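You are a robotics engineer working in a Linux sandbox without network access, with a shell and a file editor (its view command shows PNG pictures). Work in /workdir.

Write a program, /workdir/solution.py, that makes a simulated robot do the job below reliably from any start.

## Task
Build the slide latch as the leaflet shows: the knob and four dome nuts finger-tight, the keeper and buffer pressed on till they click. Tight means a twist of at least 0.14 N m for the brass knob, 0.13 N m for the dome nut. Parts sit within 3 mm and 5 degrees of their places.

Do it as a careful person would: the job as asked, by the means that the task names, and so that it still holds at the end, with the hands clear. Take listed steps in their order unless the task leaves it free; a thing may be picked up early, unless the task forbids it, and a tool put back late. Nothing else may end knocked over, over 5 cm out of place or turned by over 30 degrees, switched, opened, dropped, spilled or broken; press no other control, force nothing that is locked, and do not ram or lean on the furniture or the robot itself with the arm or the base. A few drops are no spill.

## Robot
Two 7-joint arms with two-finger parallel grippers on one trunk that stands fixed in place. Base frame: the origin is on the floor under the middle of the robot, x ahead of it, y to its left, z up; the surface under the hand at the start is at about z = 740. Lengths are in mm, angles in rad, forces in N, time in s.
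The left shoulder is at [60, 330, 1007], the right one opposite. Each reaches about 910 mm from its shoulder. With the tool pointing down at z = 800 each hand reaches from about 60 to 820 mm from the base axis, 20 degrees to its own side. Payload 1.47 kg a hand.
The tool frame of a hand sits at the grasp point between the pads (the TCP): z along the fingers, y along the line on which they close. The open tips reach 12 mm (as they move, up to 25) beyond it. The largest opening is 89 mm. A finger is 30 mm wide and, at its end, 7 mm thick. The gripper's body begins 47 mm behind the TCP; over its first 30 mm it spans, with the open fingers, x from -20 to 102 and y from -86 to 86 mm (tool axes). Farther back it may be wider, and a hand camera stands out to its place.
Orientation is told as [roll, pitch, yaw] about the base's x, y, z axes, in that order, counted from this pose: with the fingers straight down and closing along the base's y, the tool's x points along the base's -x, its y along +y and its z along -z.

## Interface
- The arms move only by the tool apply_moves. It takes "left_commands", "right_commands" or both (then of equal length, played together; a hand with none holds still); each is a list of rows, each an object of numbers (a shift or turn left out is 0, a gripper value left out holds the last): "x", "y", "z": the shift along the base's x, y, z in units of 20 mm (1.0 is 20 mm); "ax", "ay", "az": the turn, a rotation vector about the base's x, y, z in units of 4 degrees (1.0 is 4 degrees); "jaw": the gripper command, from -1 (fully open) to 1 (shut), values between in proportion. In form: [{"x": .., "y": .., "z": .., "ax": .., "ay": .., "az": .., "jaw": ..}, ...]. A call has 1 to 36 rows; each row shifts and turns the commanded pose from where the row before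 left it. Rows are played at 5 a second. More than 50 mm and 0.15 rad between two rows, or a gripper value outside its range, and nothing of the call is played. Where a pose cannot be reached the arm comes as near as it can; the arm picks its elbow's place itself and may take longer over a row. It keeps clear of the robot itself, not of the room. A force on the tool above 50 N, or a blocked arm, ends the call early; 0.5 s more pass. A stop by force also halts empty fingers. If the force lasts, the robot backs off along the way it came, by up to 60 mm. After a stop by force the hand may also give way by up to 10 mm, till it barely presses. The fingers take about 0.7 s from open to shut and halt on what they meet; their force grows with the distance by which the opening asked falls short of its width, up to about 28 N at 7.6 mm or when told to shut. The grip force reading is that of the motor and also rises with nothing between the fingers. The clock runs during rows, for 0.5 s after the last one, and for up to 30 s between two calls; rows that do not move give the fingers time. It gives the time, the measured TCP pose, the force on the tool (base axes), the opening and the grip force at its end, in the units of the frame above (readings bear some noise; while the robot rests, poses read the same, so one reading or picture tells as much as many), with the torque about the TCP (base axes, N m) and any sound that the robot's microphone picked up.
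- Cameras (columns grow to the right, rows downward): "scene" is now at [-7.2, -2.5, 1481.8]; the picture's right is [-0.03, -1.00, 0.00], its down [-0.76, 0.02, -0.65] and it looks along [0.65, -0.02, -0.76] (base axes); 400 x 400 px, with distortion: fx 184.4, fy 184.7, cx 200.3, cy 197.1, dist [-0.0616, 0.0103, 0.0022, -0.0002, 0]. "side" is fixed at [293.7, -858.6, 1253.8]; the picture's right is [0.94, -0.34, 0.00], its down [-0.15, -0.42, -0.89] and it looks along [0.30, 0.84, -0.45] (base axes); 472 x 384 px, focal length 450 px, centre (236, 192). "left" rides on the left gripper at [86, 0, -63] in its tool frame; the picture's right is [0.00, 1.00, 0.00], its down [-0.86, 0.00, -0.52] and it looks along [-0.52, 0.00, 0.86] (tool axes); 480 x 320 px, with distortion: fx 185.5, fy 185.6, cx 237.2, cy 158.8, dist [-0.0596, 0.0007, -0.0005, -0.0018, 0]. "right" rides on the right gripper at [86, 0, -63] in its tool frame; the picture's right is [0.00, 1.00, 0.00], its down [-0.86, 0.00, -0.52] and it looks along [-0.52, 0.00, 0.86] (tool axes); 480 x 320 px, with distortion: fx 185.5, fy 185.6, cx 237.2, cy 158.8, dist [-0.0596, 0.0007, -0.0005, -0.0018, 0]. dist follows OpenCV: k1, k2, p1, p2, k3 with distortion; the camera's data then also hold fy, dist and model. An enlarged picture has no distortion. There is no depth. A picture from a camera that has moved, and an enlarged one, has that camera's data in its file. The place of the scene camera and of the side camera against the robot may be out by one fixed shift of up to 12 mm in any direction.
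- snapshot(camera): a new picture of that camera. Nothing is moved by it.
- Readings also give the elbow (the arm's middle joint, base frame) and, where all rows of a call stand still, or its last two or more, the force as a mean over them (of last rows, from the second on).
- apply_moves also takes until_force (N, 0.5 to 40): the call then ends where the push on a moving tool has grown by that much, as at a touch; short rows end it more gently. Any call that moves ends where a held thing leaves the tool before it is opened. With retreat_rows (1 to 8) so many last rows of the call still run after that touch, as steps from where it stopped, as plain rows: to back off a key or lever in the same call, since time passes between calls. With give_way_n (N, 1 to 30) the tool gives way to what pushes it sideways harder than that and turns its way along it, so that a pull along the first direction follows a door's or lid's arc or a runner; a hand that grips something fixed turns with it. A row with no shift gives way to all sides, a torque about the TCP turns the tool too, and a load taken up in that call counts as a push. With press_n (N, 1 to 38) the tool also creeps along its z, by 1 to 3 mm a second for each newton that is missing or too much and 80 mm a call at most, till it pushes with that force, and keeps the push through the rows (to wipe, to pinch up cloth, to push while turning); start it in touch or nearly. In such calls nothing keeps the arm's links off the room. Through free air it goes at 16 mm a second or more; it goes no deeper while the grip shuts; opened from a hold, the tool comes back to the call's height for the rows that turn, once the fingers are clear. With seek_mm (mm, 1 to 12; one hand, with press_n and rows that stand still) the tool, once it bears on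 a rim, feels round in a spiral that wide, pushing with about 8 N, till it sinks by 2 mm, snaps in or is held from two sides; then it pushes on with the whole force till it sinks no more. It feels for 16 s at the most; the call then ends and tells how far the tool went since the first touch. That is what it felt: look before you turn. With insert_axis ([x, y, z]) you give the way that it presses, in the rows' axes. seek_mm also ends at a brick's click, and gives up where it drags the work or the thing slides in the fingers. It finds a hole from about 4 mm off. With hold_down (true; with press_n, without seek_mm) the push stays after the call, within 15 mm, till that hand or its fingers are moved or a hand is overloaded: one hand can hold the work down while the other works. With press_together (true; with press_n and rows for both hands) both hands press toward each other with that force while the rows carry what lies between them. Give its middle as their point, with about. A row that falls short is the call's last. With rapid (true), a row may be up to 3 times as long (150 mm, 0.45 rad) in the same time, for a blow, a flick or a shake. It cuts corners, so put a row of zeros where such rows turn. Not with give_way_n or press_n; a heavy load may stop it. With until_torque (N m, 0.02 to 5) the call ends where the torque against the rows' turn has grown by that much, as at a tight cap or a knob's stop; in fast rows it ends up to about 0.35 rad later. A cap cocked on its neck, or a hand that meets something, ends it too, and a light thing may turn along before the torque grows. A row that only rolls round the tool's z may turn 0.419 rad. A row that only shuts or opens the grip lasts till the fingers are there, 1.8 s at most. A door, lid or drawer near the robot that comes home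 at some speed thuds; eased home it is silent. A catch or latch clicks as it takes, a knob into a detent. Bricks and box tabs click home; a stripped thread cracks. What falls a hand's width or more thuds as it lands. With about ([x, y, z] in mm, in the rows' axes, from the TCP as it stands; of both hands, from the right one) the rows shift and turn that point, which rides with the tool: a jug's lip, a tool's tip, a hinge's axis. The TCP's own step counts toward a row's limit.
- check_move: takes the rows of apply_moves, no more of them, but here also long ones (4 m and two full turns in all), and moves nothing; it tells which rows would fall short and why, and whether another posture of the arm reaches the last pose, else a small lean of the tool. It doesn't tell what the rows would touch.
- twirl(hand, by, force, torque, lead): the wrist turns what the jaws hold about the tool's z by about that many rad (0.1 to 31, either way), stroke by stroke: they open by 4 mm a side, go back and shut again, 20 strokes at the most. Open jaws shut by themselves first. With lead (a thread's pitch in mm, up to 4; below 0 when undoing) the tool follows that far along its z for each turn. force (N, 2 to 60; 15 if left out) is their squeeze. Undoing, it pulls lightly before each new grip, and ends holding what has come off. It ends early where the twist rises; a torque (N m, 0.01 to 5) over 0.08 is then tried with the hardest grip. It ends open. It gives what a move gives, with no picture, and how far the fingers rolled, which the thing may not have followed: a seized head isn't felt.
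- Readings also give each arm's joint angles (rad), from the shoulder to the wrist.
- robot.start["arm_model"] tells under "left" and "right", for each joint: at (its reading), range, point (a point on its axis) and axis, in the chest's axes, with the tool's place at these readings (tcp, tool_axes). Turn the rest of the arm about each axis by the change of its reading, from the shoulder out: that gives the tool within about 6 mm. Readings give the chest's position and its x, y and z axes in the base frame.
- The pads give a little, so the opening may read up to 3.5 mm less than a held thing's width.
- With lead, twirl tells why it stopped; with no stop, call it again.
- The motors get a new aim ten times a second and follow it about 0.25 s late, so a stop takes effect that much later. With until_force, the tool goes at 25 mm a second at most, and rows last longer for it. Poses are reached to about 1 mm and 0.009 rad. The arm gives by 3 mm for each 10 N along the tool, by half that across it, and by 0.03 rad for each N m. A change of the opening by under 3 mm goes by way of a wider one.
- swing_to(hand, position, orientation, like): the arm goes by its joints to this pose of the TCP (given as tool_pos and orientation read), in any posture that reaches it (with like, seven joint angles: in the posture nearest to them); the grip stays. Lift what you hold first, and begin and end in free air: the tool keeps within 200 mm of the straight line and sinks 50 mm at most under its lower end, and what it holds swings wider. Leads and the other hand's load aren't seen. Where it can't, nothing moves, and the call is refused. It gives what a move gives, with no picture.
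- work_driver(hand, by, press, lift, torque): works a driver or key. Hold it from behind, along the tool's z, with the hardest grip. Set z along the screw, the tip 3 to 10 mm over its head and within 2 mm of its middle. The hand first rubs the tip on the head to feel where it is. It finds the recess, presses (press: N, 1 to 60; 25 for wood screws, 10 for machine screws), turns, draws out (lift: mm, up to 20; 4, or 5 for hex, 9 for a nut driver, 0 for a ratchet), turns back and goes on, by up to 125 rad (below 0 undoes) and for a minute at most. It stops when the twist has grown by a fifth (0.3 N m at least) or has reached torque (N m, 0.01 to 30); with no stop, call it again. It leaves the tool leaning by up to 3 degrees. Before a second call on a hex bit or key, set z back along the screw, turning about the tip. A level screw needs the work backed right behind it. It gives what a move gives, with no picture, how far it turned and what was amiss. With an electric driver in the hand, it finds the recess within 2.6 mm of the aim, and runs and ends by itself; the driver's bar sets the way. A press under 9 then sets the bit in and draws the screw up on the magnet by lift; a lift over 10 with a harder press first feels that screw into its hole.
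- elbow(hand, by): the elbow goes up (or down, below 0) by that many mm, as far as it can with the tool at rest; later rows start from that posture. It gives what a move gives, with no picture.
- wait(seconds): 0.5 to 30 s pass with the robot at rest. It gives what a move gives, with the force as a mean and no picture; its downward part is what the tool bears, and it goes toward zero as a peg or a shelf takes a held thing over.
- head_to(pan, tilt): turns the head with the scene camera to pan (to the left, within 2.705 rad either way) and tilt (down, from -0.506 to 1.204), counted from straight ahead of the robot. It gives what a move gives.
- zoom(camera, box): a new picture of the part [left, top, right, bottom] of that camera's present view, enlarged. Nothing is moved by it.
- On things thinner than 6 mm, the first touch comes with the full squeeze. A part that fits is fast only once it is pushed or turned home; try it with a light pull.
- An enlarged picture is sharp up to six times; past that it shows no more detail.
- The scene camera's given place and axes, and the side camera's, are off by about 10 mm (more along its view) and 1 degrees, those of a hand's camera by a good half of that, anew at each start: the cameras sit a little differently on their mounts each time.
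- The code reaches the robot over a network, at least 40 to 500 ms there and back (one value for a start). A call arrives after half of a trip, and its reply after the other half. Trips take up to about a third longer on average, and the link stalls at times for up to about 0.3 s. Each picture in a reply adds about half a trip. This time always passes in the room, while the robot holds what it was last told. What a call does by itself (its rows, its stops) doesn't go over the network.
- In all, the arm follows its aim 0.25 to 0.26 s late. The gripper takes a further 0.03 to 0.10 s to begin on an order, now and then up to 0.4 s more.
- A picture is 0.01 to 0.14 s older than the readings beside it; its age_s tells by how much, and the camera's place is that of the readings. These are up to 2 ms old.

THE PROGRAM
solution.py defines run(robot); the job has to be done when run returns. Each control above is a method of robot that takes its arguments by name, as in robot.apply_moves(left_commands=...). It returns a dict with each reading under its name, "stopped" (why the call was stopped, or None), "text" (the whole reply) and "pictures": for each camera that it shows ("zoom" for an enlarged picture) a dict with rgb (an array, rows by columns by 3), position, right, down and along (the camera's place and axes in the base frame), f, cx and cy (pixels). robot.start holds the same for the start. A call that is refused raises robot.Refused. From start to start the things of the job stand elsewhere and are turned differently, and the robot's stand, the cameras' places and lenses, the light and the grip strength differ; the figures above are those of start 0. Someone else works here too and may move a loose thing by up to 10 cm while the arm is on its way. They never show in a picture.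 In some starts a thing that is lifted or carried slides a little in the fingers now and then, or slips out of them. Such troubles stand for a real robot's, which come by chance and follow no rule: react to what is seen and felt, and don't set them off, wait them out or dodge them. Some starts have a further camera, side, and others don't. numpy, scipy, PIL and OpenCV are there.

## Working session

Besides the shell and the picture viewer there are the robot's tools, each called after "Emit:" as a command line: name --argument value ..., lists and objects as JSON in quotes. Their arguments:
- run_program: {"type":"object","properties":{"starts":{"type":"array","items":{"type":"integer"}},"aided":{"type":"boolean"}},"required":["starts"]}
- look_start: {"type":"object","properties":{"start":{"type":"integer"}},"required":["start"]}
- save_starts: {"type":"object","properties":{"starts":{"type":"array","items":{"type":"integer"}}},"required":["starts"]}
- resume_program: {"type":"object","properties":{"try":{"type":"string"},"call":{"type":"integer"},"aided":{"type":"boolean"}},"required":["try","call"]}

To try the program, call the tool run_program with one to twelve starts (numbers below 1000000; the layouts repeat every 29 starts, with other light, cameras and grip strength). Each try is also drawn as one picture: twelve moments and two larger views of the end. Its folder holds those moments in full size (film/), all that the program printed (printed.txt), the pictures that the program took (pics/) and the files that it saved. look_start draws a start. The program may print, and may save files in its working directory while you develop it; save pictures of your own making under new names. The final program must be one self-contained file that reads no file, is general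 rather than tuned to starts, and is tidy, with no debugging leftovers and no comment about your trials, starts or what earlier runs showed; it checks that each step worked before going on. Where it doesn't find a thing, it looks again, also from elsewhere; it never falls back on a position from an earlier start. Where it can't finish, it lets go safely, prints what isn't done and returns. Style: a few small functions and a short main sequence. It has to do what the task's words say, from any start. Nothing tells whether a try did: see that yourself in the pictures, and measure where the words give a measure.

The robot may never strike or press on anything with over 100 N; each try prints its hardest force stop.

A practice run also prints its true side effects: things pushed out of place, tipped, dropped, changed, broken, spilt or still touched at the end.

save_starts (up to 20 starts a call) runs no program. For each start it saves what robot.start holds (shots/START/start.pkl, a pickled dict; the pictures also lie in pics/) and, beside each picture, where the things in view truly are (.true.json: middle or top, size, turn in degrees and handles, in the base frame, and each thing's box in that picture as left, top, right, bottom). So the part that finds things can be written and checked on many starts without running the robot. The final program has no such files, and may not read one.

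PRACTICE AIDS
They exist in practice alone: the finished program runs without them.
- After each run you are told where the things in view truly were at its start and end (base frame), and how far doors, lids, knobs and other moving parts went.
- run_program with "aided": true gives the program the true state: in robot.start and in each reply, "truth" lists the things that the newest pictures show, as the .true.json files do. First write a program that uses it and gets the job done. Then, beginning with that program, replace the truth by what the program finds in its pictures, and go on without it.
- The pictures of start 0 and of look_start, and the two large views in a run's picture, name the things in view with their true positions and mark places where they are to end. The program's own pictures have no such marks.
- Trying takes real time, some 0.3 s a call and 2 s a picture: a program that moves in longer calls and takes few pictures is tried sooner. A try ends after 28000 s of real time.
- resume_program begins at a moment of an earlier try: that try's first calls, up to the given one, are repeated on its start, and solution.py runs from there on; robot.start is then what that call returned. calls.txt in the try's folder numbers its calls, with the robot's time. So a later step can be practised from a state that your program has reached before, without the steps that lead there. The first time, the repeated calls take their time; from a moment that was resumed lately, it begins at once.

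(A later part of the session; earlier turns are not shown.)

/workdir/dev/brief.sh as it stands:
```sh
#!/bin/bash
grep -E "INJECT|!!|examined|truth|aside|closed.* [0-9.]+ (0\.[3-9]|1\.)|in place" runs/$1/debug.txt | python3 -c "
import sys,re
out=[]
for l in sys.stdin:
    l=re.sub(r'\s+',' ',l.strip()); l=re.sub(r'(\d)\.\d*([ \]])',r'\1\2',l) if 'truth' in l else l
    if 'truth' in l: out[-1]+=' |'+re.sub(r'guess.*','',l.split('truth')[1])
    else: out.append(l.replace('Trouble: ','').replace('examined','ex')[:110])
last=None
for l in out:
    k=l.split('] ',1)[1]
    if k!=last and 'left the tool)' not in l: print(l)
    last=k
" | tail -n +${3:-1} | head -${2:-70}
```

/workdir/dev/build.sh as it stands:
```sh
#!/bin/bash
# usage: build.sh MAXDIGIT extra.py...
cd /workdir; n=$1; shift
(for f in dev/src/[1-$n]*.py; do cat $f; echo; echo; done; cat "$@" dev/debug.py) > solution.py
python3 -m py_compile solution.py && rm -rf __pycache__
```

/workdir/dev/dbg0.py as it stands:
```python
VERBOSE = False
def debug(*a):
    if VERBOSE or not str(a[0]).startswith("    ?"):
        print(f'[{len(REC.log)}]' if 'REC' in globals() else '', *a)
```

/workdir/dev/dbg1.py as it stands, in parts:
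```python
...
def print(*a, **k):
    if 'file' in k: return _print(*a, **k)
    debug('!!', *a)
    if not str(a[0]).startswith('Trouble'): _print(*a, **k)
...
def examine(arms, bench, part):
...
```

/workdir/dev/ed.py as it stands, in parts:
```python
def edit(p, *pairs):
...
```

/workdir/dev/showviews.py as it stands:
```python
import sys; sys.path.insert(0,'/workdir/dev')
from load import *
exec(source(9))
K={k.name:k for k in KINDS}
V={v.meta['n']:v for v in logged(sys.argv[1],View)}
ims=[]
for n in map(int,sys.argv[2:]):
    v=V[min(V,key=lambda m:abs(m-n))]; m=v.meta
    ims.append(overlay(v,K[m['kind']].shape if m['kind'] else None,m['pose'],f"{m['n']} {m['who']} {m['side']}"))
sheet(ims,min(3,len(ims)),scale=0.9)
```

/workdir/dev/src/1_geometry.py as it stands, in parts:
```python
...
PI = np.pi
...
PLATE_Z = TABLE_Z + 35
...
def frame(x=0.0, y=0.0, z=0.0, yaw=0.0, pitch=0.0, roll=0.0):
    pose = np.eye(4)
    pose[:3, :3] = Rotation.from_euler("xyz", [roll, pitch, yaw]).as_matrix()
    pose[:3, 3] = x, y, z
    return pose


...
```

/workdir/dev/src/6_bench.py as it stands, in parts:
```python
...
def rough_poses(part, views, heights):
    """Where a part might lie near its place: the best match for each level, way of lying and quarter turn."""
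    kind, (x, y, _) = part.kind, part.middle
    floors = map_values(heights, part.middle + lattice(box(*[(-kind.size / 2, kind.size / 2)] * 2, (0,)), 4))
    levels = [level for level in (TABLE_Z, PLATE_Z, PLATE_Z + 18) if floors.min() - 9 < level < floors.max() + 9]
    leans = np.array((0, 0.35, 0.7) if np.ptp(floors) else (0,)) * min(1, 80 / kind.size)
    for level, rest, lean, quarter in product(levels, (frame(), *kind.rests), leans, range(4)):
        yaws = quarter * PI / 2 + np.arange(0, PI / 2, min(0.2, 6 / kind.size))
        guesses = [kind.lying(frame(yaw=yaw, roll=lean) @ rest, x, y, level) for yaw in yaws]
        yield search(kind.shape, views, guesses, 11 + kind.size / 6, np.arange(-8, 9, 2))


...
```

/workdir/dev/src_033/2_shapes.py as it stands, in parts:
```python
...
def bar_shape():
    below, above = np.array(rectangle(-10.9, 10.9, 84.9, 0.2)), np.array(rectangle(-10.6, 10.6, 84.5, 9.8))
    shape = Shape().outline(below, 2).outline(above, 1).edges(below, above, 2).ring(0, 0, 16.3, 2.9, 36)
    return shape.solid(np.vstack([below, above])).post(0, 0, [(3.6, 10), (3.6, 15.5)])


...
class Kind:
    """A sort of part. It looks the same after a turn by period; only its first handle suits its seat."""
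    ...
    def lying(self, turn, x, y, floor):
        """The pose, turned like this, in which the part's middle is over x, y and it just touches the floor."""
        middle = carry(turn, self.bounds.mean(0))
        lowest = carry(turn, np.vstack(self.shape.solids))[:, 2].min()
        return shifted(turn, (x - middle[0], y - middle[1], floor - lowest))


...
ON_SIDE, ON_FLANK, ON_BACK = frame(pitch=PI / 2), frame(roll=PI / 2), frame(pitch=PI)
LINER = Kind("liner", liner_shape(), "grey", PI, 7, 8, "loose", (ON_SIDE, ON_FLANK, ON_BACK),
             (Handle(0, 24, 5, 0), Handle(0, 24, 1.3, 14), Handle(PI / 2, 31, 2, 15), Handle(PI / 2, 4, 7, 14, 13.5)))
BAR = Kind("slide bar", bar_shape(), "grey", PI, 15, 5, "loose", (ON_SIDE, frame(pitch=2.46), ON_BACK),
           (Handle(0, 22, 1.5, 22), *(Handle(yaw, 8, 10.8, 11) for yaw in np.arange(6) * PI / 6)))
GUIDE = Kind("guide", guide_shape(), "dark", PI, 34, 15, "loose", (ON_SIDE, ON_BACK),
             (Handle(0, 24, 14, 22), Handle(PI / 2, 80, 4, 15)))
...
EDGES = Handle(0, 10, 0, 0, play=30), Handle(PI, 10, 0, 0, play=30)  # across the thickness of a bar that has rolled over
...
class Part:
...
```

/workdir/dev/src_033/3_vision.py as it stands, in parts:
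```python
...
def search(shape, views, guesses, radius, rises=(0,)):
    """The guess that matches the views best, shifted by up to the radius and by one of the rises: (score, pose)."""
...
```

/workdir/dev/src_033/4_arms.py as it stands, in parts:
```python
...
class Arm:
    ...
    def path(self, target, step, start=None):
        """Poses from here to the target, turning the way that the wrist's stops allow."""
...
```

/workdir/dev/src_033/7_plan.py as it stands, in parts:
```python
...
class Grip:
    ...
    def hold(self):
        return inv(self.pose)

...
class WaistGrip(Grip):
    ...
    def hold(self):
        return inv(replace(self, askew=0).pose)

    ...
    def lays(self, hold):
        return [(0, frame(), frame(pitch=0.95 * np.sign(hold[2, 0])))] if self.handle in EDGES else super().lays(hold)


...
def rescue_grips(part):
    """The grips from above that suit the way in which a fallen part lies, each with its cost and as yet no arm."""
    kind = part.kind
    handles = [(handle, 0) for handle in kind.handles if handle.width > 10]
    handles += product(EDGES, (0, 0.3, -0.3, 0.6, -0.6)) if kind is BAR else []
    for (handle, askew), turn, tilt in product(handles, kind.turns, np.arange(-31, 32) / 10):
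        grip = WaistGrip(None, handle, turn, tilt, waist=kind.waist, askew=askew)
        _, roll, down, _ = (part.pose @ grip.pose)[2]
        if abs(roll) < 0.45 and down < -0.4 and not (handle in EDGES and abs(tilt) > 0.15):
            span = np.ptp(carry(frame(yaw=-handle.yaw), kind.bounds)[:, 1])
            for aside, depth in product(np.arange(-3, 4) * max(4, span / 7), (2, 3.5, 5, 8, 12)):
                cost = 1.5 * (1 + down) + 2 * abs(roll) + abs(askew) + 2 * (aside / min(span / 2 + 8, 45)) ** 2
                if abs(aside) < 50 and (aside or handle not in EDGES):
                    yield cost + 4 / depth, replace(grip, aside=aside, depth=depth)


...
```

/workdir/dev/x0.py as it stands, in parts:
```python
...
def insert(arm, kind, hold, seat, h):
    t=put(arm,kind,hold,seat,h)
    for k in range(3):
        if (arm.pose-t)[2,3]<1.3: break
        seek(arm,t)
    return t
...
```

```bash
cd /workdir; python3 dev/showviews.py 034_start121 316 320 323 326 385 388; sed -n '/^\[303\]/,/^\[331\]/p' runs/034_start121/debug.txt | cut -c1-150; cat dev/t_id.py; ls dev/data | wc -l; ls dev/data | head -3; cat dev/events.py
```

```text
[303] INJECT guide [600.  71. 807.] lean 0.0
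[305] !! Trouble: the left hand did not get where it should (the held thing left the tool).
[305] STEP 3 guide round 2 t 587.4
[316]   changes [[627.  57. 787.]]
[326]     ? rest 0.74 0.29 [606.74  67.13 757.08] 168
[326]     ? rest 0.69 0.24 [608.8   66.56 756.93] 99
[326]     ? rest 0.68 0.37 [625.91  33.45 829.88] 97
[326]     ? rest 0.67 0.36 [626.07  32.95 831.34] 97
[326]     ? rest 0.58 -0.01 [617.79  32.95 757.5 ] 95
[326]     ? rest 0.58 0.33 [628.69  37.42 825.53] 88
[326]   examined guide 0.29 [606.74  67.13 757.08] tilt 168
[326]     truth [633.0, 68.0, 778.0] tilt 59 yaw -44.0 guess [627.  57. 786.] 60s
[331]   in place slide bar 0.9 [-0.3   0.01  0.  ]
import sys,time; sys.path.insert(0,'/workdir/dev')
from load import *
exec(source(9))
from events import cases
cv2.setNumThreads(1)
def debug(*a): pass
if len(sys.argv)>3: exec(open(sys.argv[3]).read())
want=[w.split('/') for w in sys.argv[1].split(',')]
blind=int(sys.argv[2])
rng=np.random.default_rng(0)
for pat,ns in want:
  for e,B,part,views in cases(globals(),pat.replace('_','_start')):
    if str(e['n']) not in ns.split('+'): continue
    if blind: part.pose=part.kind.lying(frame(),*(part.middle[:2]+rng.uniform(-1,1,2)*part.kind.size/12),TABLE_Z)
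    t=time.time(); s=identify(part,views,B.fixed()); d=norm(part.middle-e['centre'])
    print(e['run'],e['n'],e['kind'],round(s,2),'OK ' if d<5 and abs(np.degrees(tilt_of(part.pose))-e['tilt'])<10 else 'BAD',part.middle.round(),round(np.degrees(tilt_of(part.pose))),e['centre'],e['tilt'],f'{time.time()-t:.0f}s',flush=True)
10
028_start58.pkl
028_start59.pkl
028_start60.pkl
"""Examine events of injection runs, as offline test cases."""
import re, pickle, glob, os
def extract(run, G):
    from load import logged
    V=[v for v in logged(run,G['View']) if v.meta['who']=='look_around']
    lines=open(f'/workdir/runs/{run}/debug.txt').read().split('\n'); out=[]; step=0
    for i,l in enumerate(lines):
        m=re.match(r'\[\d+\] STEP (\d+)',l)
        if m: step=int(m.group(1))
        m=re.match(r'\[(\d+)\]\s+truth \[(.*?)\] tilt (\d+) yaw (\S+)',l)
        if m:
            n=int(m.group(1)); vs=[v for v in V if n-9<v.meta['n']<=n and (v.meta['pose']==[w for w in V if w.meta['n']<=n][-1].meta['pose']).all()]
            out.append(dict(run=run,n=n,step=step,kind=vs[0].meta['kind'],guess=vs[0].meta['pose'],base=vs[0].meta['base'],centre=eval(m.group(2)),tilt=int(m.group(3)),yaw=float(m.group(4)),
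                views=[(v.rgb.round().astype('uint8'),v.focal,v.centre,v.camera,v.screens) for v in vs]))
    os.makedirs('/workdir/dev/data',exist_ok=True)
    pickle.dump(out,open(f'/workdir/dev/data/{run}.pkl','wb')); return out
def cases(G, pattern='*'):
    import numpy as np
    K={k.name:k for k in G['KINDS']}
    for f in sorted(glob.glob(f'/workdir/dev/data/{pattern}.pkl')):
        for e in pickle.load(open(f,'rb')):
            B=G['Bench'](e['base'])
            for i in range(e['step']): B.built[i]=G['Part'](G['STEPS'][i][0],e['base']@G['STEPS'][i][1])
            yield e,B,G['Part'](K[e['kind']],e['guess']),[G['View'](v[0].astype(np.float32),*v[1:]) for v in e['views']]
if __name__=='__main__':
    import sys; sys.path.insert(0,'/workdir/dev')
    from load import *
    exec(source(9))
    for d in sorted(glob.glob(f'/workdir/runs/{sys.argv[1]}*')): print(d,len(extract(d.split('/')[-1],globals())))
```

View /tmp/m.png

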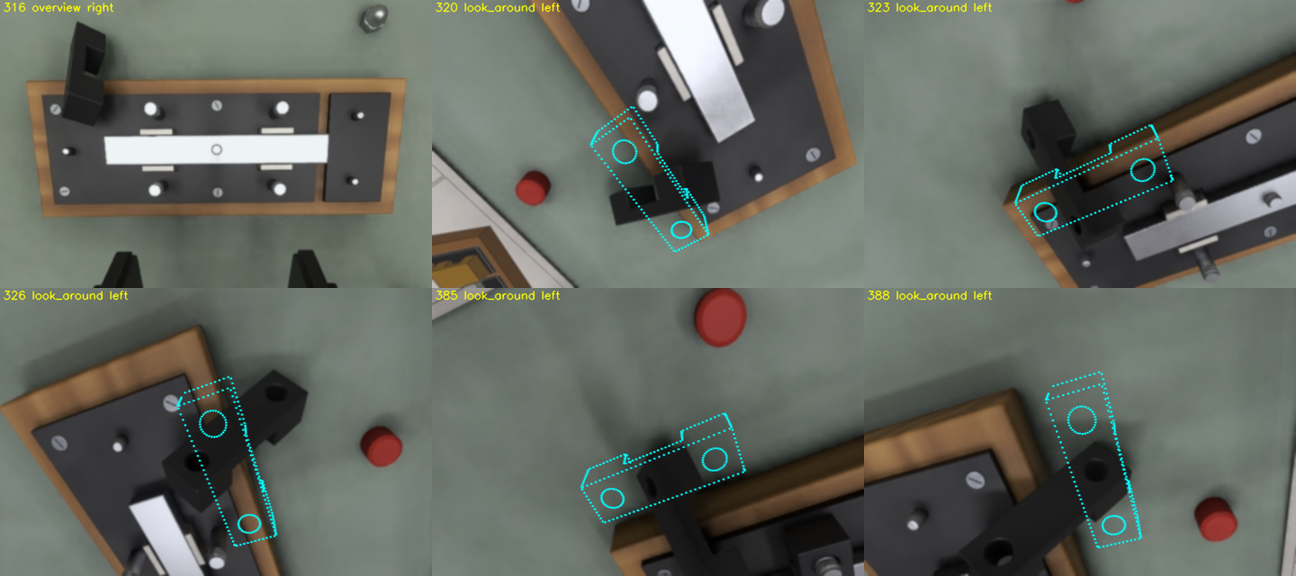

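```bash
cd /workdir; cat > /tmp/e.py <<'EOF'
import sys; sys.path.insert(0,'/workdir/dev')
from ed import edit
edit('6_bench.py',
 (('    leans = np.array((0, 0.35', '        yield search(kind.shape, views, guesses, 11'), '''    lays = [frame(), *kind.rests]
    if np.ptp(floors):
        rolls = [frame(pitch=roll) for roll in np.arange(8) * PI / 4] if kind.size > 60 else lays
        lays = lays + [frame(roll=lean * min(1, 80 / kind.size)) @ roll for lean in (0.35, 0.7) for roll in rolls]
    for level, lay, quarter in product(levels, lays, range(4)):
        yaws = quarter * PI / 2 + np.arange(0, PI / 2, min(0.2, 6 / kind.size))
        guesses = [kind.lying(frame(yaw=yaw) @ lay, x, y, level) for yaw in yaws]
'''))
edit('2_shapes.py',
 ('''BAR = Kind("slide bar", bar_shape(), "grey", PI, 15, 5, "loose", (ON_SIDE, frame(pitch=2.46), ON_BACK),''',
  '''BAR = Kind("slide bar", bar_shape(), "grey", PI, 15, 5, "loose", (ON_SIDE, frame(pitch=ON_STUD), ON_BACK),'''),
 ('''LINER = Kind(''','''ON_STUD = 2.46  # how far the bar is rolled over when it rests on its stud and one edge
LINER = Kind('''))
edit('7_plan.py',
 ('''        return [(0, frame(), frame(pitch=0.95 * np.sign(hold[2, 0])))] if self.handle in EDGES else super().lays(hold)
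''','''        if self.handle in EDGES:
            return [(0, frame(), frame(pitch=0.95 * np.sign(hold[2, 0])))]
        rolls = (1, -1) if self.handle in BAR.handles else ()
        return super().lays(hold) + [(1, frame(pitch=sign * ON_STUD), frame(pitch=sign * 0.2)) for sign in rolls]
'''),
 ('''            for aside, depth in product(np.arange(-3, 4) * max(4, span / 7), (2, 3.5, 5, 8, 12)):
''','''            shallow = 8 if handle in EDGES and not askew else 0
            for aside, depth in product(np.arange(-3, 4) * max(4, span / 7), (2, 3.5, 5, 8, 12)):
'''),
 ('replace(grip, aside=aside, depth=depth)','replace(grip, aside=aside, depth=depth - shallow)'))
EOF
python3 /tmp/e.py; python3 dev/events.py 034_start121; python3 dev/t_id.py 034_121/326+388+484 0; cat dev/res.py; cat /tmp/r.py
```

```text
/workdir/runs/034_start121 71
034_start121 326 guide 0.81 OK  [633.  68. 777.] 59 (633.0, 68.0, 778.0) 59 47s
034_start121 388 guide 0.8 OK  [633.  68. 777.] 59 (633.0, 68.0, 778.0) 59 32s
034_start121 484 guide 0.77 OK  [632.  68. 777.] 59 (633.0, 68.0, 778.0) 59 33s
_set_up = set_up
def set_up(arms):
    for a in arms: a.move(raised(a.pose, 60)); a.untangle()
    bench = _set_up(arms)
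    for i in range(PREBUILT): bench.built[i] = Part(STEPS[i][0], bench.base @ STEPS[i][1])
    bench.mishaps[bench.wanted] = [np.array(LOST)]
    del STEPS[UPTO:]
    return bench
PREBUILT=2; LOST=(365,-54); UPTO=3; KNOB_STEP=2; centre_bar=lambda *a: None
```

```bash
cd /workdir; cat dev/t_rescue.py | head -40
```

```text
import sys,time; sys.path.insert(0,'/workdir/dev')
from load import *
exec(source(9)); exec(open('/workdir/dev/dbg0.py').read())
class Fake: start={"left_width":0,"right_width":0}
arms=Link(Fake()).arms
rng=np.random.default_rng(int(sys.argv[1]))
for kind in [k for k in KINDS if k.name in sys.argv[3].split(",") or sys.argv[3]=="all"]:
  for rest in kind.rests:
    name=round(np.degrees(tilt_of(rest)))
    for rep in range(int(sys.argv[2])):
        base=frame(rng.choice([525,625,725]),rng.choice([-130,-30,20]),PLATE_Z,-PI/2); B=Bench(base)
        B.table[on_map([820,0])[1]:on_map([300,0])[1],150:1250]=True
        k=[i for i,s in enumerate(STEPS) if s[0] is kind][0]
        for i in range(k): B.built[i]=Part(STEPS[i][0],base@STEPS[i][1])
        while True:
            x,y=rng.uniform(380,780),rng.uniform(-330,300)
            if abs(x-base[0,3])>60+kind.size/2 or abs(y-base[1,3])>155+kind.size/2: break
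        part=Part(kind,kind.lying(frame(yaw=rng.uniform(-PI,PI))@rest,x,y,TABLE_Z)); B.add(part)
        s=f"{kind.name} {name} at {x:.0f},{y:.0f}:"; t=time.time()
        try:
          for i in range(5):
            p=plan_pick(arms,Room(B,part),part,B.seat(kind)); g=p.grip
            if g is None: s+=' NO GRIP'; break
            tool=part.pose@g.pose
            s+=f" [{g.arm.side[0]} w{g.handle.width} hand {tilt_of(tool@DOWN):.2f} d{getattr(g,'depth','-')} a{g.aside:.0f} k{getattr(g,'askew',0)} c{p.cost:.1f} det{p.detours}"
            if not p.detours: s+=']'; break
            B.forget(part); L=Load(part,g)
            place,tl=plan_spot(arms,B,L); s+=f" -> tilt {np.degrees(tilt_of(place)):.0f}/{np.degrees(tilt_of(tl@L.hold)):.0f} hand {tilt_of(tl@DOWN):.2f} drop {np.vstack(Part(kind,tl@L.hold).solids)[:,2].min()-TABLE_Z:.1f}]"
            part.pose=place; B.add(part)
        except Trouble as e: s+=f' TROUBLE {e}'
        print(s,f'{time.time()-t:.0f}s',flush=True)
```

```bash
cd /workdir; timeout 560 python3 dev/t_rescue.py 1 2 "slide bar" | cut -c1-420; echo 'PREBUILT=2; LOST=(566,2); UPTO=3; KNOB_STEP=2; centre_bar=lambda *a: None' > /tmp/r.py; dev/build.sh 9 dev/dbg1.py /tmp/r.py dev/res.py
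```

```text
slide bar 90 at 391,145: [l w10 hand 0.10 d-3 a24 k0 c5.5 det1 -> tilt 0/54 hand 0.63 drop 1.3] [r w22 hand 0.00 d- a0 k0 c0.6 det0] 0s
slide bar 90 at 561,-246: [r w10 hand 0.10 d-3 a24 k0 c5.5 det1 -> tilt 0/54 hand 0.63 drop 1.3] [r w22 hand 0.00 d- a0 k0 c0.9 det0] 0s
slide bar 141 at 485,143: [l w10 hand 0.31 d5 a24 k0.6 c7.6 det1 -> tilt 0/54 hand 0.63 drop 7.7] [r w22 hand 0.00 d- a0 k0 c0.9 det0] 0s
slide bar 141 at 772,276: [l w10 hand 0.29 d3.5 a-24 k0.6 c8.1 det1 -> tilt 0/54 hand 0.62 drop 7.3] [r w22 hand 0.00 d- a0 k0 c0.6 det0] 0s
slide bar 180 at 768,-5: [l w22 hand 0.64 d8 a24 k0 c12.6 det2 -> tilt 141/152 hand 0.78 drop 1.3] [r w10 hand 0.31 d5 a24 k0.6 c7.5 det1 -> tilt 0/54 hand 0.63 drop 7.7] [r w22 hand 0.00 d- a0 k0 c0.5 det0] 2s
slide bar 180 at 747,-305: [r w22 hand 0.04 d5 a0 k0 c12.9 det2 -> tilt 141/152 hand 0.48 drop 5.5] [l w10 hand 0.31 d5 a24 k0.6 c7.7 det1 -> tilt 0/54 hand 0.63 drop 7.7] [r w22 hand 0.00 d- a0 k0 c0.6 det0] 2s
```

Emit:
resume_program --try "034_start117" --call 202 --aided true

```text
start 117: the program ran to its end; ended at 787 s after 185 calls; force stops 0; side effects: none; picture: runs/035_start117/film.png
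truly, at the start (base frame, mm): nylon liner middle [601.0, -123.0, 748.0], turned 74.0 degrees; bolt guide middle [770.0, 158.0, 751.0], turned -180.0 degrees; nylon liner middle [694.0, 179.0, 748.0], turned -161.0 degrees; bolt guide middle [467.0, 164.0, 751.0], turned 172.0 degrees; slide bar middle [561.0, 37.0, 748.0], turned 41.0 degrees; brass knob middle [464.0, -324.0, 760.0], turned -23.0 degrees; dome nut middle [566.0, -293.0, 749.0], turned 80.0 degrees; dome nut middle [771.0, -137.0, 749.0], turned -28.0 degrees; dome nut middle [527.0, -95.0, 749.0], turned -97.0 degrees; dome nut middle [566.0, -198.0, 749.0], turned 157.0 degrees; brass keeper middle [756.0, -347.0, 751.0], turned 109.0 degrees; rubber buffer middle [613.0, 250.0, 749.0], turned 4.0 degrees
truly, at the end (base frame, mm): nylon liner middle [675.0, -125.0, 780.0], turned 90.0 degrees; bolt guide middle [770.0, 158.0, 751.0], turned -180.0 degrees; nylon liner middle [675.0, -36.0, 780.0], turned -90.0 degrees; bolt guide middle [467.0, 164.0, 751.0], turned 172.0 degrees; slide bar middle [675.0, -81.0, 785.0], turned -90.0 degrees; brass knob middle [464.0, -324.0, 760.0], turned -23.0 degrees; dome nut middle [566.0, -293.0, 749.0], turned 80.0 degrees; dome nut middle [771.0, -137.0, 749.0], turned -28.0 degrees; dome nut middle [527.0, -95.0, 749.0], turned -97.0 degrees; dome nut middle [566.0, -198.0, 749.0], turned 157.0 degrees; brass keeper middle [756.0, -347.0, 751.0], turned 109.0 degrees; rubber buffer middle [613.0, 250.0, 749.0], turned 4.0 degrees; combination spanner middle [510.0, 495.0, 757.0], turned -90.0 degrees; spanner rest middle [510.0, 495.0, 747.0], turned -90.0 degrees; axle nut middle [670.0, 505.0, 826.0], turned -90.0 degrees; axle nut middle [670.0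, 441.0, 826.0], turned -90.0 degrees
RESULT ok worst 1.1 t 787.1
calls 185 pictures 39 real s 353
```

```bash
cd /workdir; dev/brief.sh 035_start117 30; echo 'PREBUILT=3; LOST=(610,60); UPTO=4; KNOB_STEP=2; centre_bar=lambda *a: None' > /tmp/r.py; dev/build.sh 9 dev/dbg1.py /tmp/r.py dev/res.py
```

```text
[75] ex slide bar 0.81 [565.86 1.68 747.82] tilt 176 | [566.0, 2.0, 748] tilt 180 yaw 99 
[80] aside [523.5 -36.47] drop 5.7 tilt 141 152 hand 0.48
[99] ex slide bar 0.8 [518.74 -40.95 748.58] tilt 176 | [518.0, -41.0, 748] tilt 180 yaw 135 
[107] aside [523.5 -36.47] drop 1.6 tilt 141 152 hand 0.78
[127] ex slide bar 0.91 [522.47 -39.53 748.8 ] tilt 142 | [522.0, -40.0, 748] tilt 141 yaw 137 
[133] aside [520. -39.97] drop 13.4 tilt 0 54 hand 0.63
[153] ex slide bar 0.89 [517.26 -37.57 747.65] tilt 2 | [517.0, -37.0, 748] tilt 0 yaw -134 
[185] !! RESULT ok worst 1.1 t 787.1
[185] !! calls 185 pictures 39 real s 353
```

Emit:
resume_program --try "034_start121" --call 316 --aided true

```text
start 121: the program ran to its end; ended at 819 s after 111 calls; force stops 0; side effects: none; picture: runs/036_start121/film.png
truly, at the start (base frame, mm): nylon liner middle [665.0, 147.0, 748.0], turned 18.0 degrees; bolt guide middle [359.0, 270.0, 751.0], turned 65.0 degrees; nylon liner middle [489.0, 216.0, 748.0], turned -114.0 degrees; bolt guide middle [685.0, 255.0, 751.0], turned -150.0 degrees; slide bar middle [486.0, -62.0, 748.0], turned 84.0 degrees; brass knob middle [417.0, -217.0, 760.0], turned 34.0 degrees; dome nut middle [617.0, -251.0, 749.0], turned 19.0 degrees; dome nut middle [382.0, -325.0, 749.0], turned -96.0 degrees; dome nut middle [368.0, -277.0, 749.0], turned 123.0 degrees; dome nut middle [681.0, -160.0, 749.0], turned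 137.0 degrees; brass keeper middle [357.0, -59.0, 751.0], turned 63.0 degrees; rubber buffer middle [711.0, 27.0, 749.0], turned 177.0 degrees; cracked wheel middle [495.0, 380.0, 751.0], turned -90.0 degrees
truly, at the end (base frame, mm): nylon liner middle [575.0, 15.0, 780.0], turned 90.0 degrees; bolt guide middle [574.0, 16.0, 786.0], turned 90.0 degrees; nylon liner middle [575.0, -75.0, 780.0], turned 90.0 degrees; bolt guide middle [633.0, 68.0, 778.0], turned -44.0 degrees; slide bar middle [575.0, -30.0, 785.0], turned 90.0 degrees; brass knob middle [417.0, -217.0, 760.0], turned 34.0 degrees; dome nut middle [617.0, -251.0, 749.0], turned 19.0 degrees; dome nut middle [382.0, -325.0, 749.0], turned -96.0 degrees; dome nut middle [368.0, -277.0, 749.0], turned 123.0 degrees; dome nut middle [681.0, -160.0, 749.0], turned 137.0 degrees; brass keeper middle [357.0, -59.0, 751.0], turned 63.0 degrees; rubber buffer middle [711.0, 27.0, 749.0], turned 177.0 degrees; combination spanner middle [410.0, 545.0, 757.0], turned -90.0 degrees; spanner rest middle [410.0, 545.0, 747.0], turned -90.0 degrees; axle nut middle [570.0, 491.0, 826.0], turned -90.0 degrees; cheek plate middle [570.0, 523.0, 818.0], turned -90.0 degrees
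RESULT ok worst 1.6 t 818.5
calls 111 pictures 27 real s 135
```

```bash
cd /workdir; cat > /tmp/r2.py <<'EOF'
_set_up2 = set_up
def set_up(arms):
    bench = _set_up2(arms)
    examine(arms, bench, Part(GUIDE, GUIDE.lying(frame(), 627, 57, PLATE_Z)))
    return bench
EOF
echo 'PREBUILT=3; LOST=(610,60); UPTO=5; KNOB_STEP=2; centre_bar=lambda *a: None' > /tmp/r.py; dev/build.sh 9 dev/dbg1.py /tmp/r.py dev/res.py /tmp/r2.py
```

```text
(no output)
```

Emit:
resume_program --try "034_start121" --call 316 --aided true

```text
start 121: the program ran to its end; ended at 1605 s after 314 calls; force stops 0; side effects: none; picture: runs/037_start121/film.png
truly, at the start (base frame, mm): nylon liner middle [665.0, 147.0, 748.0], turned 18.0 degrees; bolt guide middle [359.0, 270.0, 751.0], turned 65.0 degrees; nylon liner middle [489.0, 216.0, 748.0], turned -114.0 degrees; bolt guide middle [685.0, 255.0, 751.0], turned -150.0 degrees; slide bar middle [486.0, -62.0, 748.0], turned 84.0 degrees; brass knob middle [417.0, -217.0, 760.0], turned 34.0 degrees; dome nut middle [617.0, -251.0, 749.0], turned 19.0 degrees; dome nut middle [382.0, -325.0, 749.0], turned -96.0 degrees; dome nut middle [368.0, -277.0, 749.0], turned 123.0 degrees; dome nut middle [681.0, -160.0, 749.0], turned 137.0 degrees; brass keeper middle [357.0, -59.0, 751.0], turned 63.0 degrees; rubber buffer middle [711.0, 27.0, 749.0], turned 177.0 degrees; cracked wheel middle [495.0, 380.0, 751.0], turned -90.0 degrees
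truly, at the end (base frame, mm): nylon liner middle [575.0, 15.0, 780.0], turned 90.0 degrees; bolt guide middle [359.0, 270.0, 751.0], turned 65.0 degrees; nylon liner middle [575.0, -75.0, 780.0], turned 90.0 degrees; bolt guide middle [633.0, 68.0, 778.0], turned -44.0 degrees; slide bar middle [575.0, -30.0, 785.0], turned 90.0 degrees; brass knob middle [417.0, -217.0, 760.0], turned 34.0 degrees; dome nut middle [617.0, -251.0, 749.0], turned 19.0 degrees; dome nut middle [382.0, -325.0, 749.0], turned -96.0 degrees; dome nut middle [368.0, -277.0, 749.0], turned 123.0 degrees; dome nut middle [681.0, -160.0, 749.0], turned 137.0 degrees; brass keeper middle [357.0, -59.0, 751.0], turned 63.0 degrees; rubber buffer middle [711.0, 27.0, 749.0], turned 177.0 degrees; combination spanner middle [410.0, 545.0, 757.0], turned -90.0 degrees; spanner rest middle [410.0, 545.0, 747.0], turned -90.0 degrees; cheek plate middle [570.0, 523.0, 818.0], turned -90.0 degrees; cracked wheel middle [495.0, 380.0, 751.0], turned -90.0 degrees
Stopped, since the guide could not be fitted. Not fitted: guide, guide.
RESULT ['guide', 'guide'] worst 99 t 1605.1
calls 314 pictures 80 real s 936
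```

```bash
cd /workdir; dev/brief.sh 037_start121 30; echo 'PREBUILT=2; LOST=(380,-16); UPTO=3; KNOB_STEP=2; centre_bar=lambda *a: None' > /tmp/r.py; dev/build.sh 9 dev/dbg1.py /tmp/r.py dev/res.py
```

```text
[69] ex guide 0.81 [632.65 68.45 777.45] tilt 60 | [633.0, 68.0, 778] tilt 59 yaw -44 
[85] ex guide 0.76 [632.62 68.46 777.6 ] tilt 59 | [633.0, 68.0, 778] tilt 59 yaw -44 
[85] !! no hand can get at the guide.
[105] ex guide 0.79 [632.38 68.62 777.18] tilt 59 | [633.0, 68.0, 778] tilt 59 yaw -44 
[105] !! no hand can get at the guide.
[125] ex guide 0.77 [632.7 68.43 777.35] tilt 59 | [633.0, 68.0, 778] tilt 59 yaw -44 
[125] !! no hand can get at the guide.
[145] ex guide 0.76 [632.85 68.38 777.38] tilt 59 | [633.0, 68.0, 778] tilt 59 yaw -44 
[145] !! no hand can get at the guide.
[165] ex guide 0.79 [632.63 68.4 777.37] tilt 59 | [633.0, 68.0, 778] tilt 59 yaw -44 
[165] !! no hand can get at the guide.
[185] ex guide 0.75 [632.73 68.53 777.38] tilt 59 | [633.0, 68.0, 778] tilt 59 yaw -44 
[185] !! no hand can get at the guide.
[206] ex guide 0.78 [632.43 68.57 777.57] tilt 59 | [633.0, 68.0, 778] tilt 59 yaw -44 
[206] !! no hand can get at the guide.
[226] ex guide 0.75 [632.83 68.5 777.51] tilt 59 | [633.0, 68.0, 778] tilt 59 yaw -44 
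[226] !! no hand can get at the guide.
[246] ex guide 0.77 [632.67 68.34 777.58] tilt 59 | [633.0, 68.0, 778] tilt 59 yaw -44 
[246] !! no hand can get at the guide.
[266] ex guide 0.78 [632.66 68.35 777.13] tilt 59 | [633.0, 68.0, 778] tilt 59 yaw -44 
[266] !! no hand can get at the guide.
[286] ex guide 0.77 [632.65 68.56 777.57] tilt 59 | [633.0, 68.0, 778] tilt 59 yaw -44 
[286] !! no hand can get at the guide.
[306] ex guide 0.76 [632.79 68.4 777.55] tilt 59 | [633.0, 68.0, 778] tilt 59 yaw -44 
[306] !! no hand can get at the guide.
[309] !! Stopped, since the guide could not be fitted. Not fitted: guide, guide.
[314] !! RESULT ['guide', 'guide'] worst 99 t 1605.1
[314] !! calls 314 pictures 80 real s 936
```

Emit:
resume_program --try "034_start119" --call 237 --aided true

```text
start 119: the program ran to its end; ended at 949 s after 252 calls; force stops 1, the hardest at 50 N; side effects: none; picture: runs/038_start119/film.png
truly, at the start (base frame, mm): nylon liner middle [283.0, -10.0, 748.0], turned -103.0 degrees; bolt guide middle [502.0, 120.0, 751.0], turned -165.0 degrees; nylon liner middle [373.0, -33.0, 748.0], turned 70.0 degrees; bolt guide middle [605.0, 89.0, 751.0], turned -12.0 degrees; slide bar middle [332.0, -175.0, 748.0], turned -98.0 degrees; brass knob middle [495.0, -291.0, 760.0], turned 24.0 degrees; dome nut middle [623.0, -8.0, 749.0], turned -162.0 degrees; dome nut middle [264.0, -271.0, 749.0], turned -40.0 degrees; dome nut middle [619.0, -283.0, 749.0], turned -44.0 degrees; dome nut middle [427.0, -124.0, 749.0], turned 176.0 degrees; brass keeper middle [411.0, 58.0, 751.0], turned 132.0 degrees; rubber buffer middle [439.0, -199.0, 749.0], turned -105.0 degrees; cracked wheel middle [445.0, 330.0, 751.0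], turned -90.0 degrees; axle nut middle [520.0, 441.0, 826.0], turned -90.0 degrees
truly, at the end (base frame, mm): nylon liner middle [525.0, -125.0, 780.0], turned -90.0 degrees; bolt guide middle [502.0, 120.0, 751.0], turned -165.0 degrees; nylon liner middle [525.0, -35.0, 780.0], turned 90.0 degrees; bolt guide middle [605.0, 89.0, 751.0], turned -12.0 degrees; slide bar middle [525.0, -79.0, 785.0], turned -89.0 degrees; brass knob middle [495.0, -291.0, 760.0], turned 24.0 degrees; dome nut middle [623.0, -8.0, 749.0], turned -162.0 degrees; dome nut middle [264.0, -271.0, 749.0], turned -40.0 degrees; dome nut middle [619.0, -283.0, 749.0], turned -44.0 degrees; dome nut middle [427.0, -124.0, 749.0], turned 176.0 degrees; brass keeper middle [411.0, 58.0, 751.0], turned 132.0 degrees; rubber buffer middle [439.0, -199.0, 749.0], turned -105.0 degrees; combination spanner middle [360.0, 495.0, 757.0], turned -90.0 degrees; axle nut middle [520.0, 505.0, 826.0], turned -90.0 degrees; spanner rest middle [360.0, 495.0, 747.0], turned -90.0 degrees; axle nut middle [520.0, 441.0, 826.0], turned -90.0 degrees
RESULT ok worst 1.0 t 948.7
calls 252 pictures 54 real s 464
```

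```bash
cd /workdir; dev/brief.sh 038_start119 30
```

```text
[127] ex slide bar 0.83 [376.61 -19.14 750.2 ] tilt 98 | [380.0, -16.0, 751] tilt 90 yaw 135 
[137] aside [374.93 -39.98] drop 6.9 tilt 0 54 hand 0.63
[158] ex slide bar 0.89 [372.47 -34.64 749.49] tilt 140 | [372.0, -35.0, 748] tilt 141 yaw -136 
[165] closed 10.0 10 0.1 0.3 WaistGrip
[165] aside [354.93 -39.98] drop 13.4 tilt 0 54 hand 0.63
[187] ex slide bar 0.83 [354.06 -32.12 750.27] tilt 91 | [354.0, -32.0, 751] tilt 90 yaw 180 
[193] aside [354.93 -39.98] drop 6.9 tilt 0 54 hand 0.63
[213] ex slide bar 0.97 [354.11 -49.18 746.98] tilt 1 | [354.0, -49.0, 748] tilt 0 yaw -180 
[252] !! RESULT ok worst 1.0 t 948.7
[252] !! calls 252 pictures 54 real s 464
```

```bash
cd /workdir; grep -vE "\? rest" runs/038_start119/debug.txt | cut -c1-170 | head -30; python3 - <<'EOF'
import pickle, numpy as np
np.set_printoptions(precision=1, suppress=True)
s,log=pickle.load(open('/workdir/runs/038_start119/log.pkl','rb'))
for i,(n,kw,r) in enumerate(log):
    if isinstance(r,dict) and r.get('stopped') and 'force' in r['stopped'] and 'until_force' not in kw or (128<=i<=142) or (188<=i<=198):
        side='left' if 'left_commands' in kw else 'right'
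        if n=='apply_moves': print(i+1,side,len(kw[side+'_commands']),kw.get('until_force'),r[side+'_tool_pos'],r[side+'_orientation'],r[side+'_width'],r[side+'_contact_force'],(r['stopped'] or '')[:90])
EOF
```

```text
[23] calibrated right 5 0.98 [-1.05 -0.48 -0.44  3.75 -6.53 -1.37  3.51 -2.57  0.39 -3.59]
[40] calibrated left 5 0.96 [-0.69 -0.49 -3.42 -2.11  0.49 -8.71  0.08  0.03  0.   -0.  ]
[40] base [524.93 -79.96 775.39] -0.6044735167816118
[61] survey [('dome nut', 265, -272), ('dome nut', 428, -124), ('buffer', 439, -199), ('knob', 495, -291), ('dome nut', 620, -280), ('guide', 502, 120), ('guide', 605, 89
[61] STEP 2 slide bar round 1 t 539.0
[65]   changes []
[116] survey [('liner', 496, 143), ('guide', 605, 89), ('dome nut', 623, -8), ('keeper', 411, 57), ('dome nut', 427, -124), ('buffer', 439, -199), ('dome nut', 621, -280)
[127]   examined slide bar 0.83 [376.61 -19.14 750.2 ] tilt 98
[127]     truth [380.0, -16.0, 751.0] tilt 90 yaw 135.0 guess [365. -16. 748.] 29s
[137]   closed 10.6 10 -0.1 0.16 WaistGrip
[137]   aside [374.93 -39.98] drop 6.9 tilt 0 54 hand 0.63
[143] STEP 2 slide bar round 2 t 699.6
[149]   changes []
[158]   examined slide bar 0.89 [372.47 -34.64 749.49] tilt 140
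[158]     truth [372.0, -35.0, 748.0] tilt 141 yaw -136.0 guess [375. -40. 748.] 29s
[165]   closed 10.0 10 0.1 0.3 WaistGrip
[165]   aside [354.93 -39.98] drop 13.4 tilt 0 54 hand 0.63
[170] STEP 2 slide bar round 3 t 774.9
[178]   changes []
[187]   examined slide bar 0.83 [354.06 -32.12 750.27] tilt 91
[187]     truth [354.0, -32.0, 751.0] tilt 90 yaw 180.0 guess [355. -40. 748.] 26s
[193]   closed 10.2 10 0.1 0.1 WaistGrip
[193]   aside [354.93 -39.98] drop 6.9 tilt 0 54 hand 0.63
[198] STEP 2 slide bar round 4 t 845.2
[204]   changes []
[213]   examined slide bar 0.97 [354.11 -49.18 746.98] tilt 1
[213]     truth [354.0, -49.0, 748.0] tilt 0 yaw -180.0 guess [355. -40. 748.] 26s
[218]   spot slide bar right [354.04 -49.29] 0.83 [-0.06 -0.3 ] 0.0 tilt 0 cost 0.5
[221]   spot slide bar right [353.98 -49.17] 0.85 [-0.07  0.12] -0.01 tilt 0 cost 0.5
[226]   closed 22.0 22 0 0.0 Grip
129 left 18 None [363.0, -1.2, 819.5] [-0.126, -0.091, 2.365] 25.6 [0.1, -0.4, 1.3] 
130 left 1 None [359.2, -4.5, 820.7] [-0.131, -0.082, 2.367] 25.6 [0.2, 0.2, -0.1] 
131 left 1 None [360.1, -4.7, 820.1] [-0.131, -0.084, 2.375] 25.6 [-0.4, -0.3, -1.0] 
132 left 13 5 [360.0, -4.7, 782.0] [-0.133, -0.091, 2.367] 25.6 [-0.1, -0.3, 0.1] 
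133 left 1 None [359.9, -5.2, 780.9] [-0.133, -0.092, 2.376] 25.6 [-0.5, -0.7, 0.5] 
134 left 1 None [360.4, -5.6, 780.9] [-0.126, -0.087, 2.367] 25.6 [0.3, 0.2, 0.2] 
135 left 1 None [359.9, -5.7, 779.6] [-0.133, -0.091, 2.367] 25.6 [0.0, 0.2, 1.3] 
136 left 1 None [360.2, -4.6, 780.9] [-0.138, -0.084, 2.376] 25.6 [0.2, -0.4, -0.2] 
137 left 1 None [359.9, -4.3, 781.2] [-0.133, -0.08, 2.374] 10.6 [-1.1, -0.2, 2.0] 
138 left 20 None [346.6, -41.3, 792.5] [0.625, -0.089, -2.423] 10.0 [-0.3, -0.5, -2.5] 
139 left 13 4 [347.8, -41.3, 778.9] [0.621, -0.077, -2.41] 10.0 [0.4, 0.1, -3.5] 
140 left 1 None [348.2, -41.3, 778.0] [0.621, -0.077, -2.41] 10.0 [-0.2, -0.2, -2.1] 
141 left 1 None [348.2, -41.4, 778.1] [0.623, -0.077, -2.41] 40.8 [0.7, -0.4, -0.2] 
142 left 7 8 [327.3, -23.8, 778.1] [0.623, -0.077, -2.412] 40.8 [-0.4, -0.9, 0.0] 
143 left 3 None [326.3, -23.0, 818.2] [0.623, -0.077, -2.41] 40.8 [0.4, -0.2, -0.3] 
189 right 17 None [376.6, -36.5, 820.2] [0.016, 0.1, -3.138] 26.5 [-0.1, 0.1, 0.6] 
190 right 1 None [375.2, -34.5, 820.3] [0.016, 0.1, -3.138] 26.5 [0.5, -0.5, -0.4] 
191 right 13 5 [374.7, -34.5, 783.6] [0.008, 0.096, 3.14] 26.5 [0.4, -0.7, 0.0] 
192 right 1 None [375.6, -34.7, 780.4] [0.008, 0.096, 3.14] 26.5 [-0.6, -0.2, 0.6] 
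193 right 1 None [375.8, -34.5, 780.8] [0.017, 0.094, 3.141] 10.2 [0.2, 1.0, 0.1] 
194 right 7 None [376.0, -59.9, 793.3] [-0.627, 0.079, 3.079] 10.2 [0.1, -0.5, -3.0] 
195 right 13 4 [375.9, -59.7, 778.0] [-0.625, 0.079, 3.078] 10.2 [0.1, 0.0, -2.7] 
196 right 1 None [376.7, -59.7, 777.8] [-0.625, 0.081, 3.086] 39.6 [-0.5, 0.9, 0.0] stopped in row 1 (right hand): the force on the tool passed its limit at 50 N (the reading
197 right 7 8 [376.2, -83.7, 778.0] [-0.625, 0.081, 3.086] 39.6 [-0.5, -1.3, 0.8] 
198 right 3 None [375.8, -85.1, 816.8] [-0.623, 0.08, 3.084] 39.6 [0.3, -0.5, 0.1] 
199 right 14 None [339.3, -478.9, 986.5] [0.0, 0.002, -3.14] 39.6 [0.6, -0.1, 0.2] 
```

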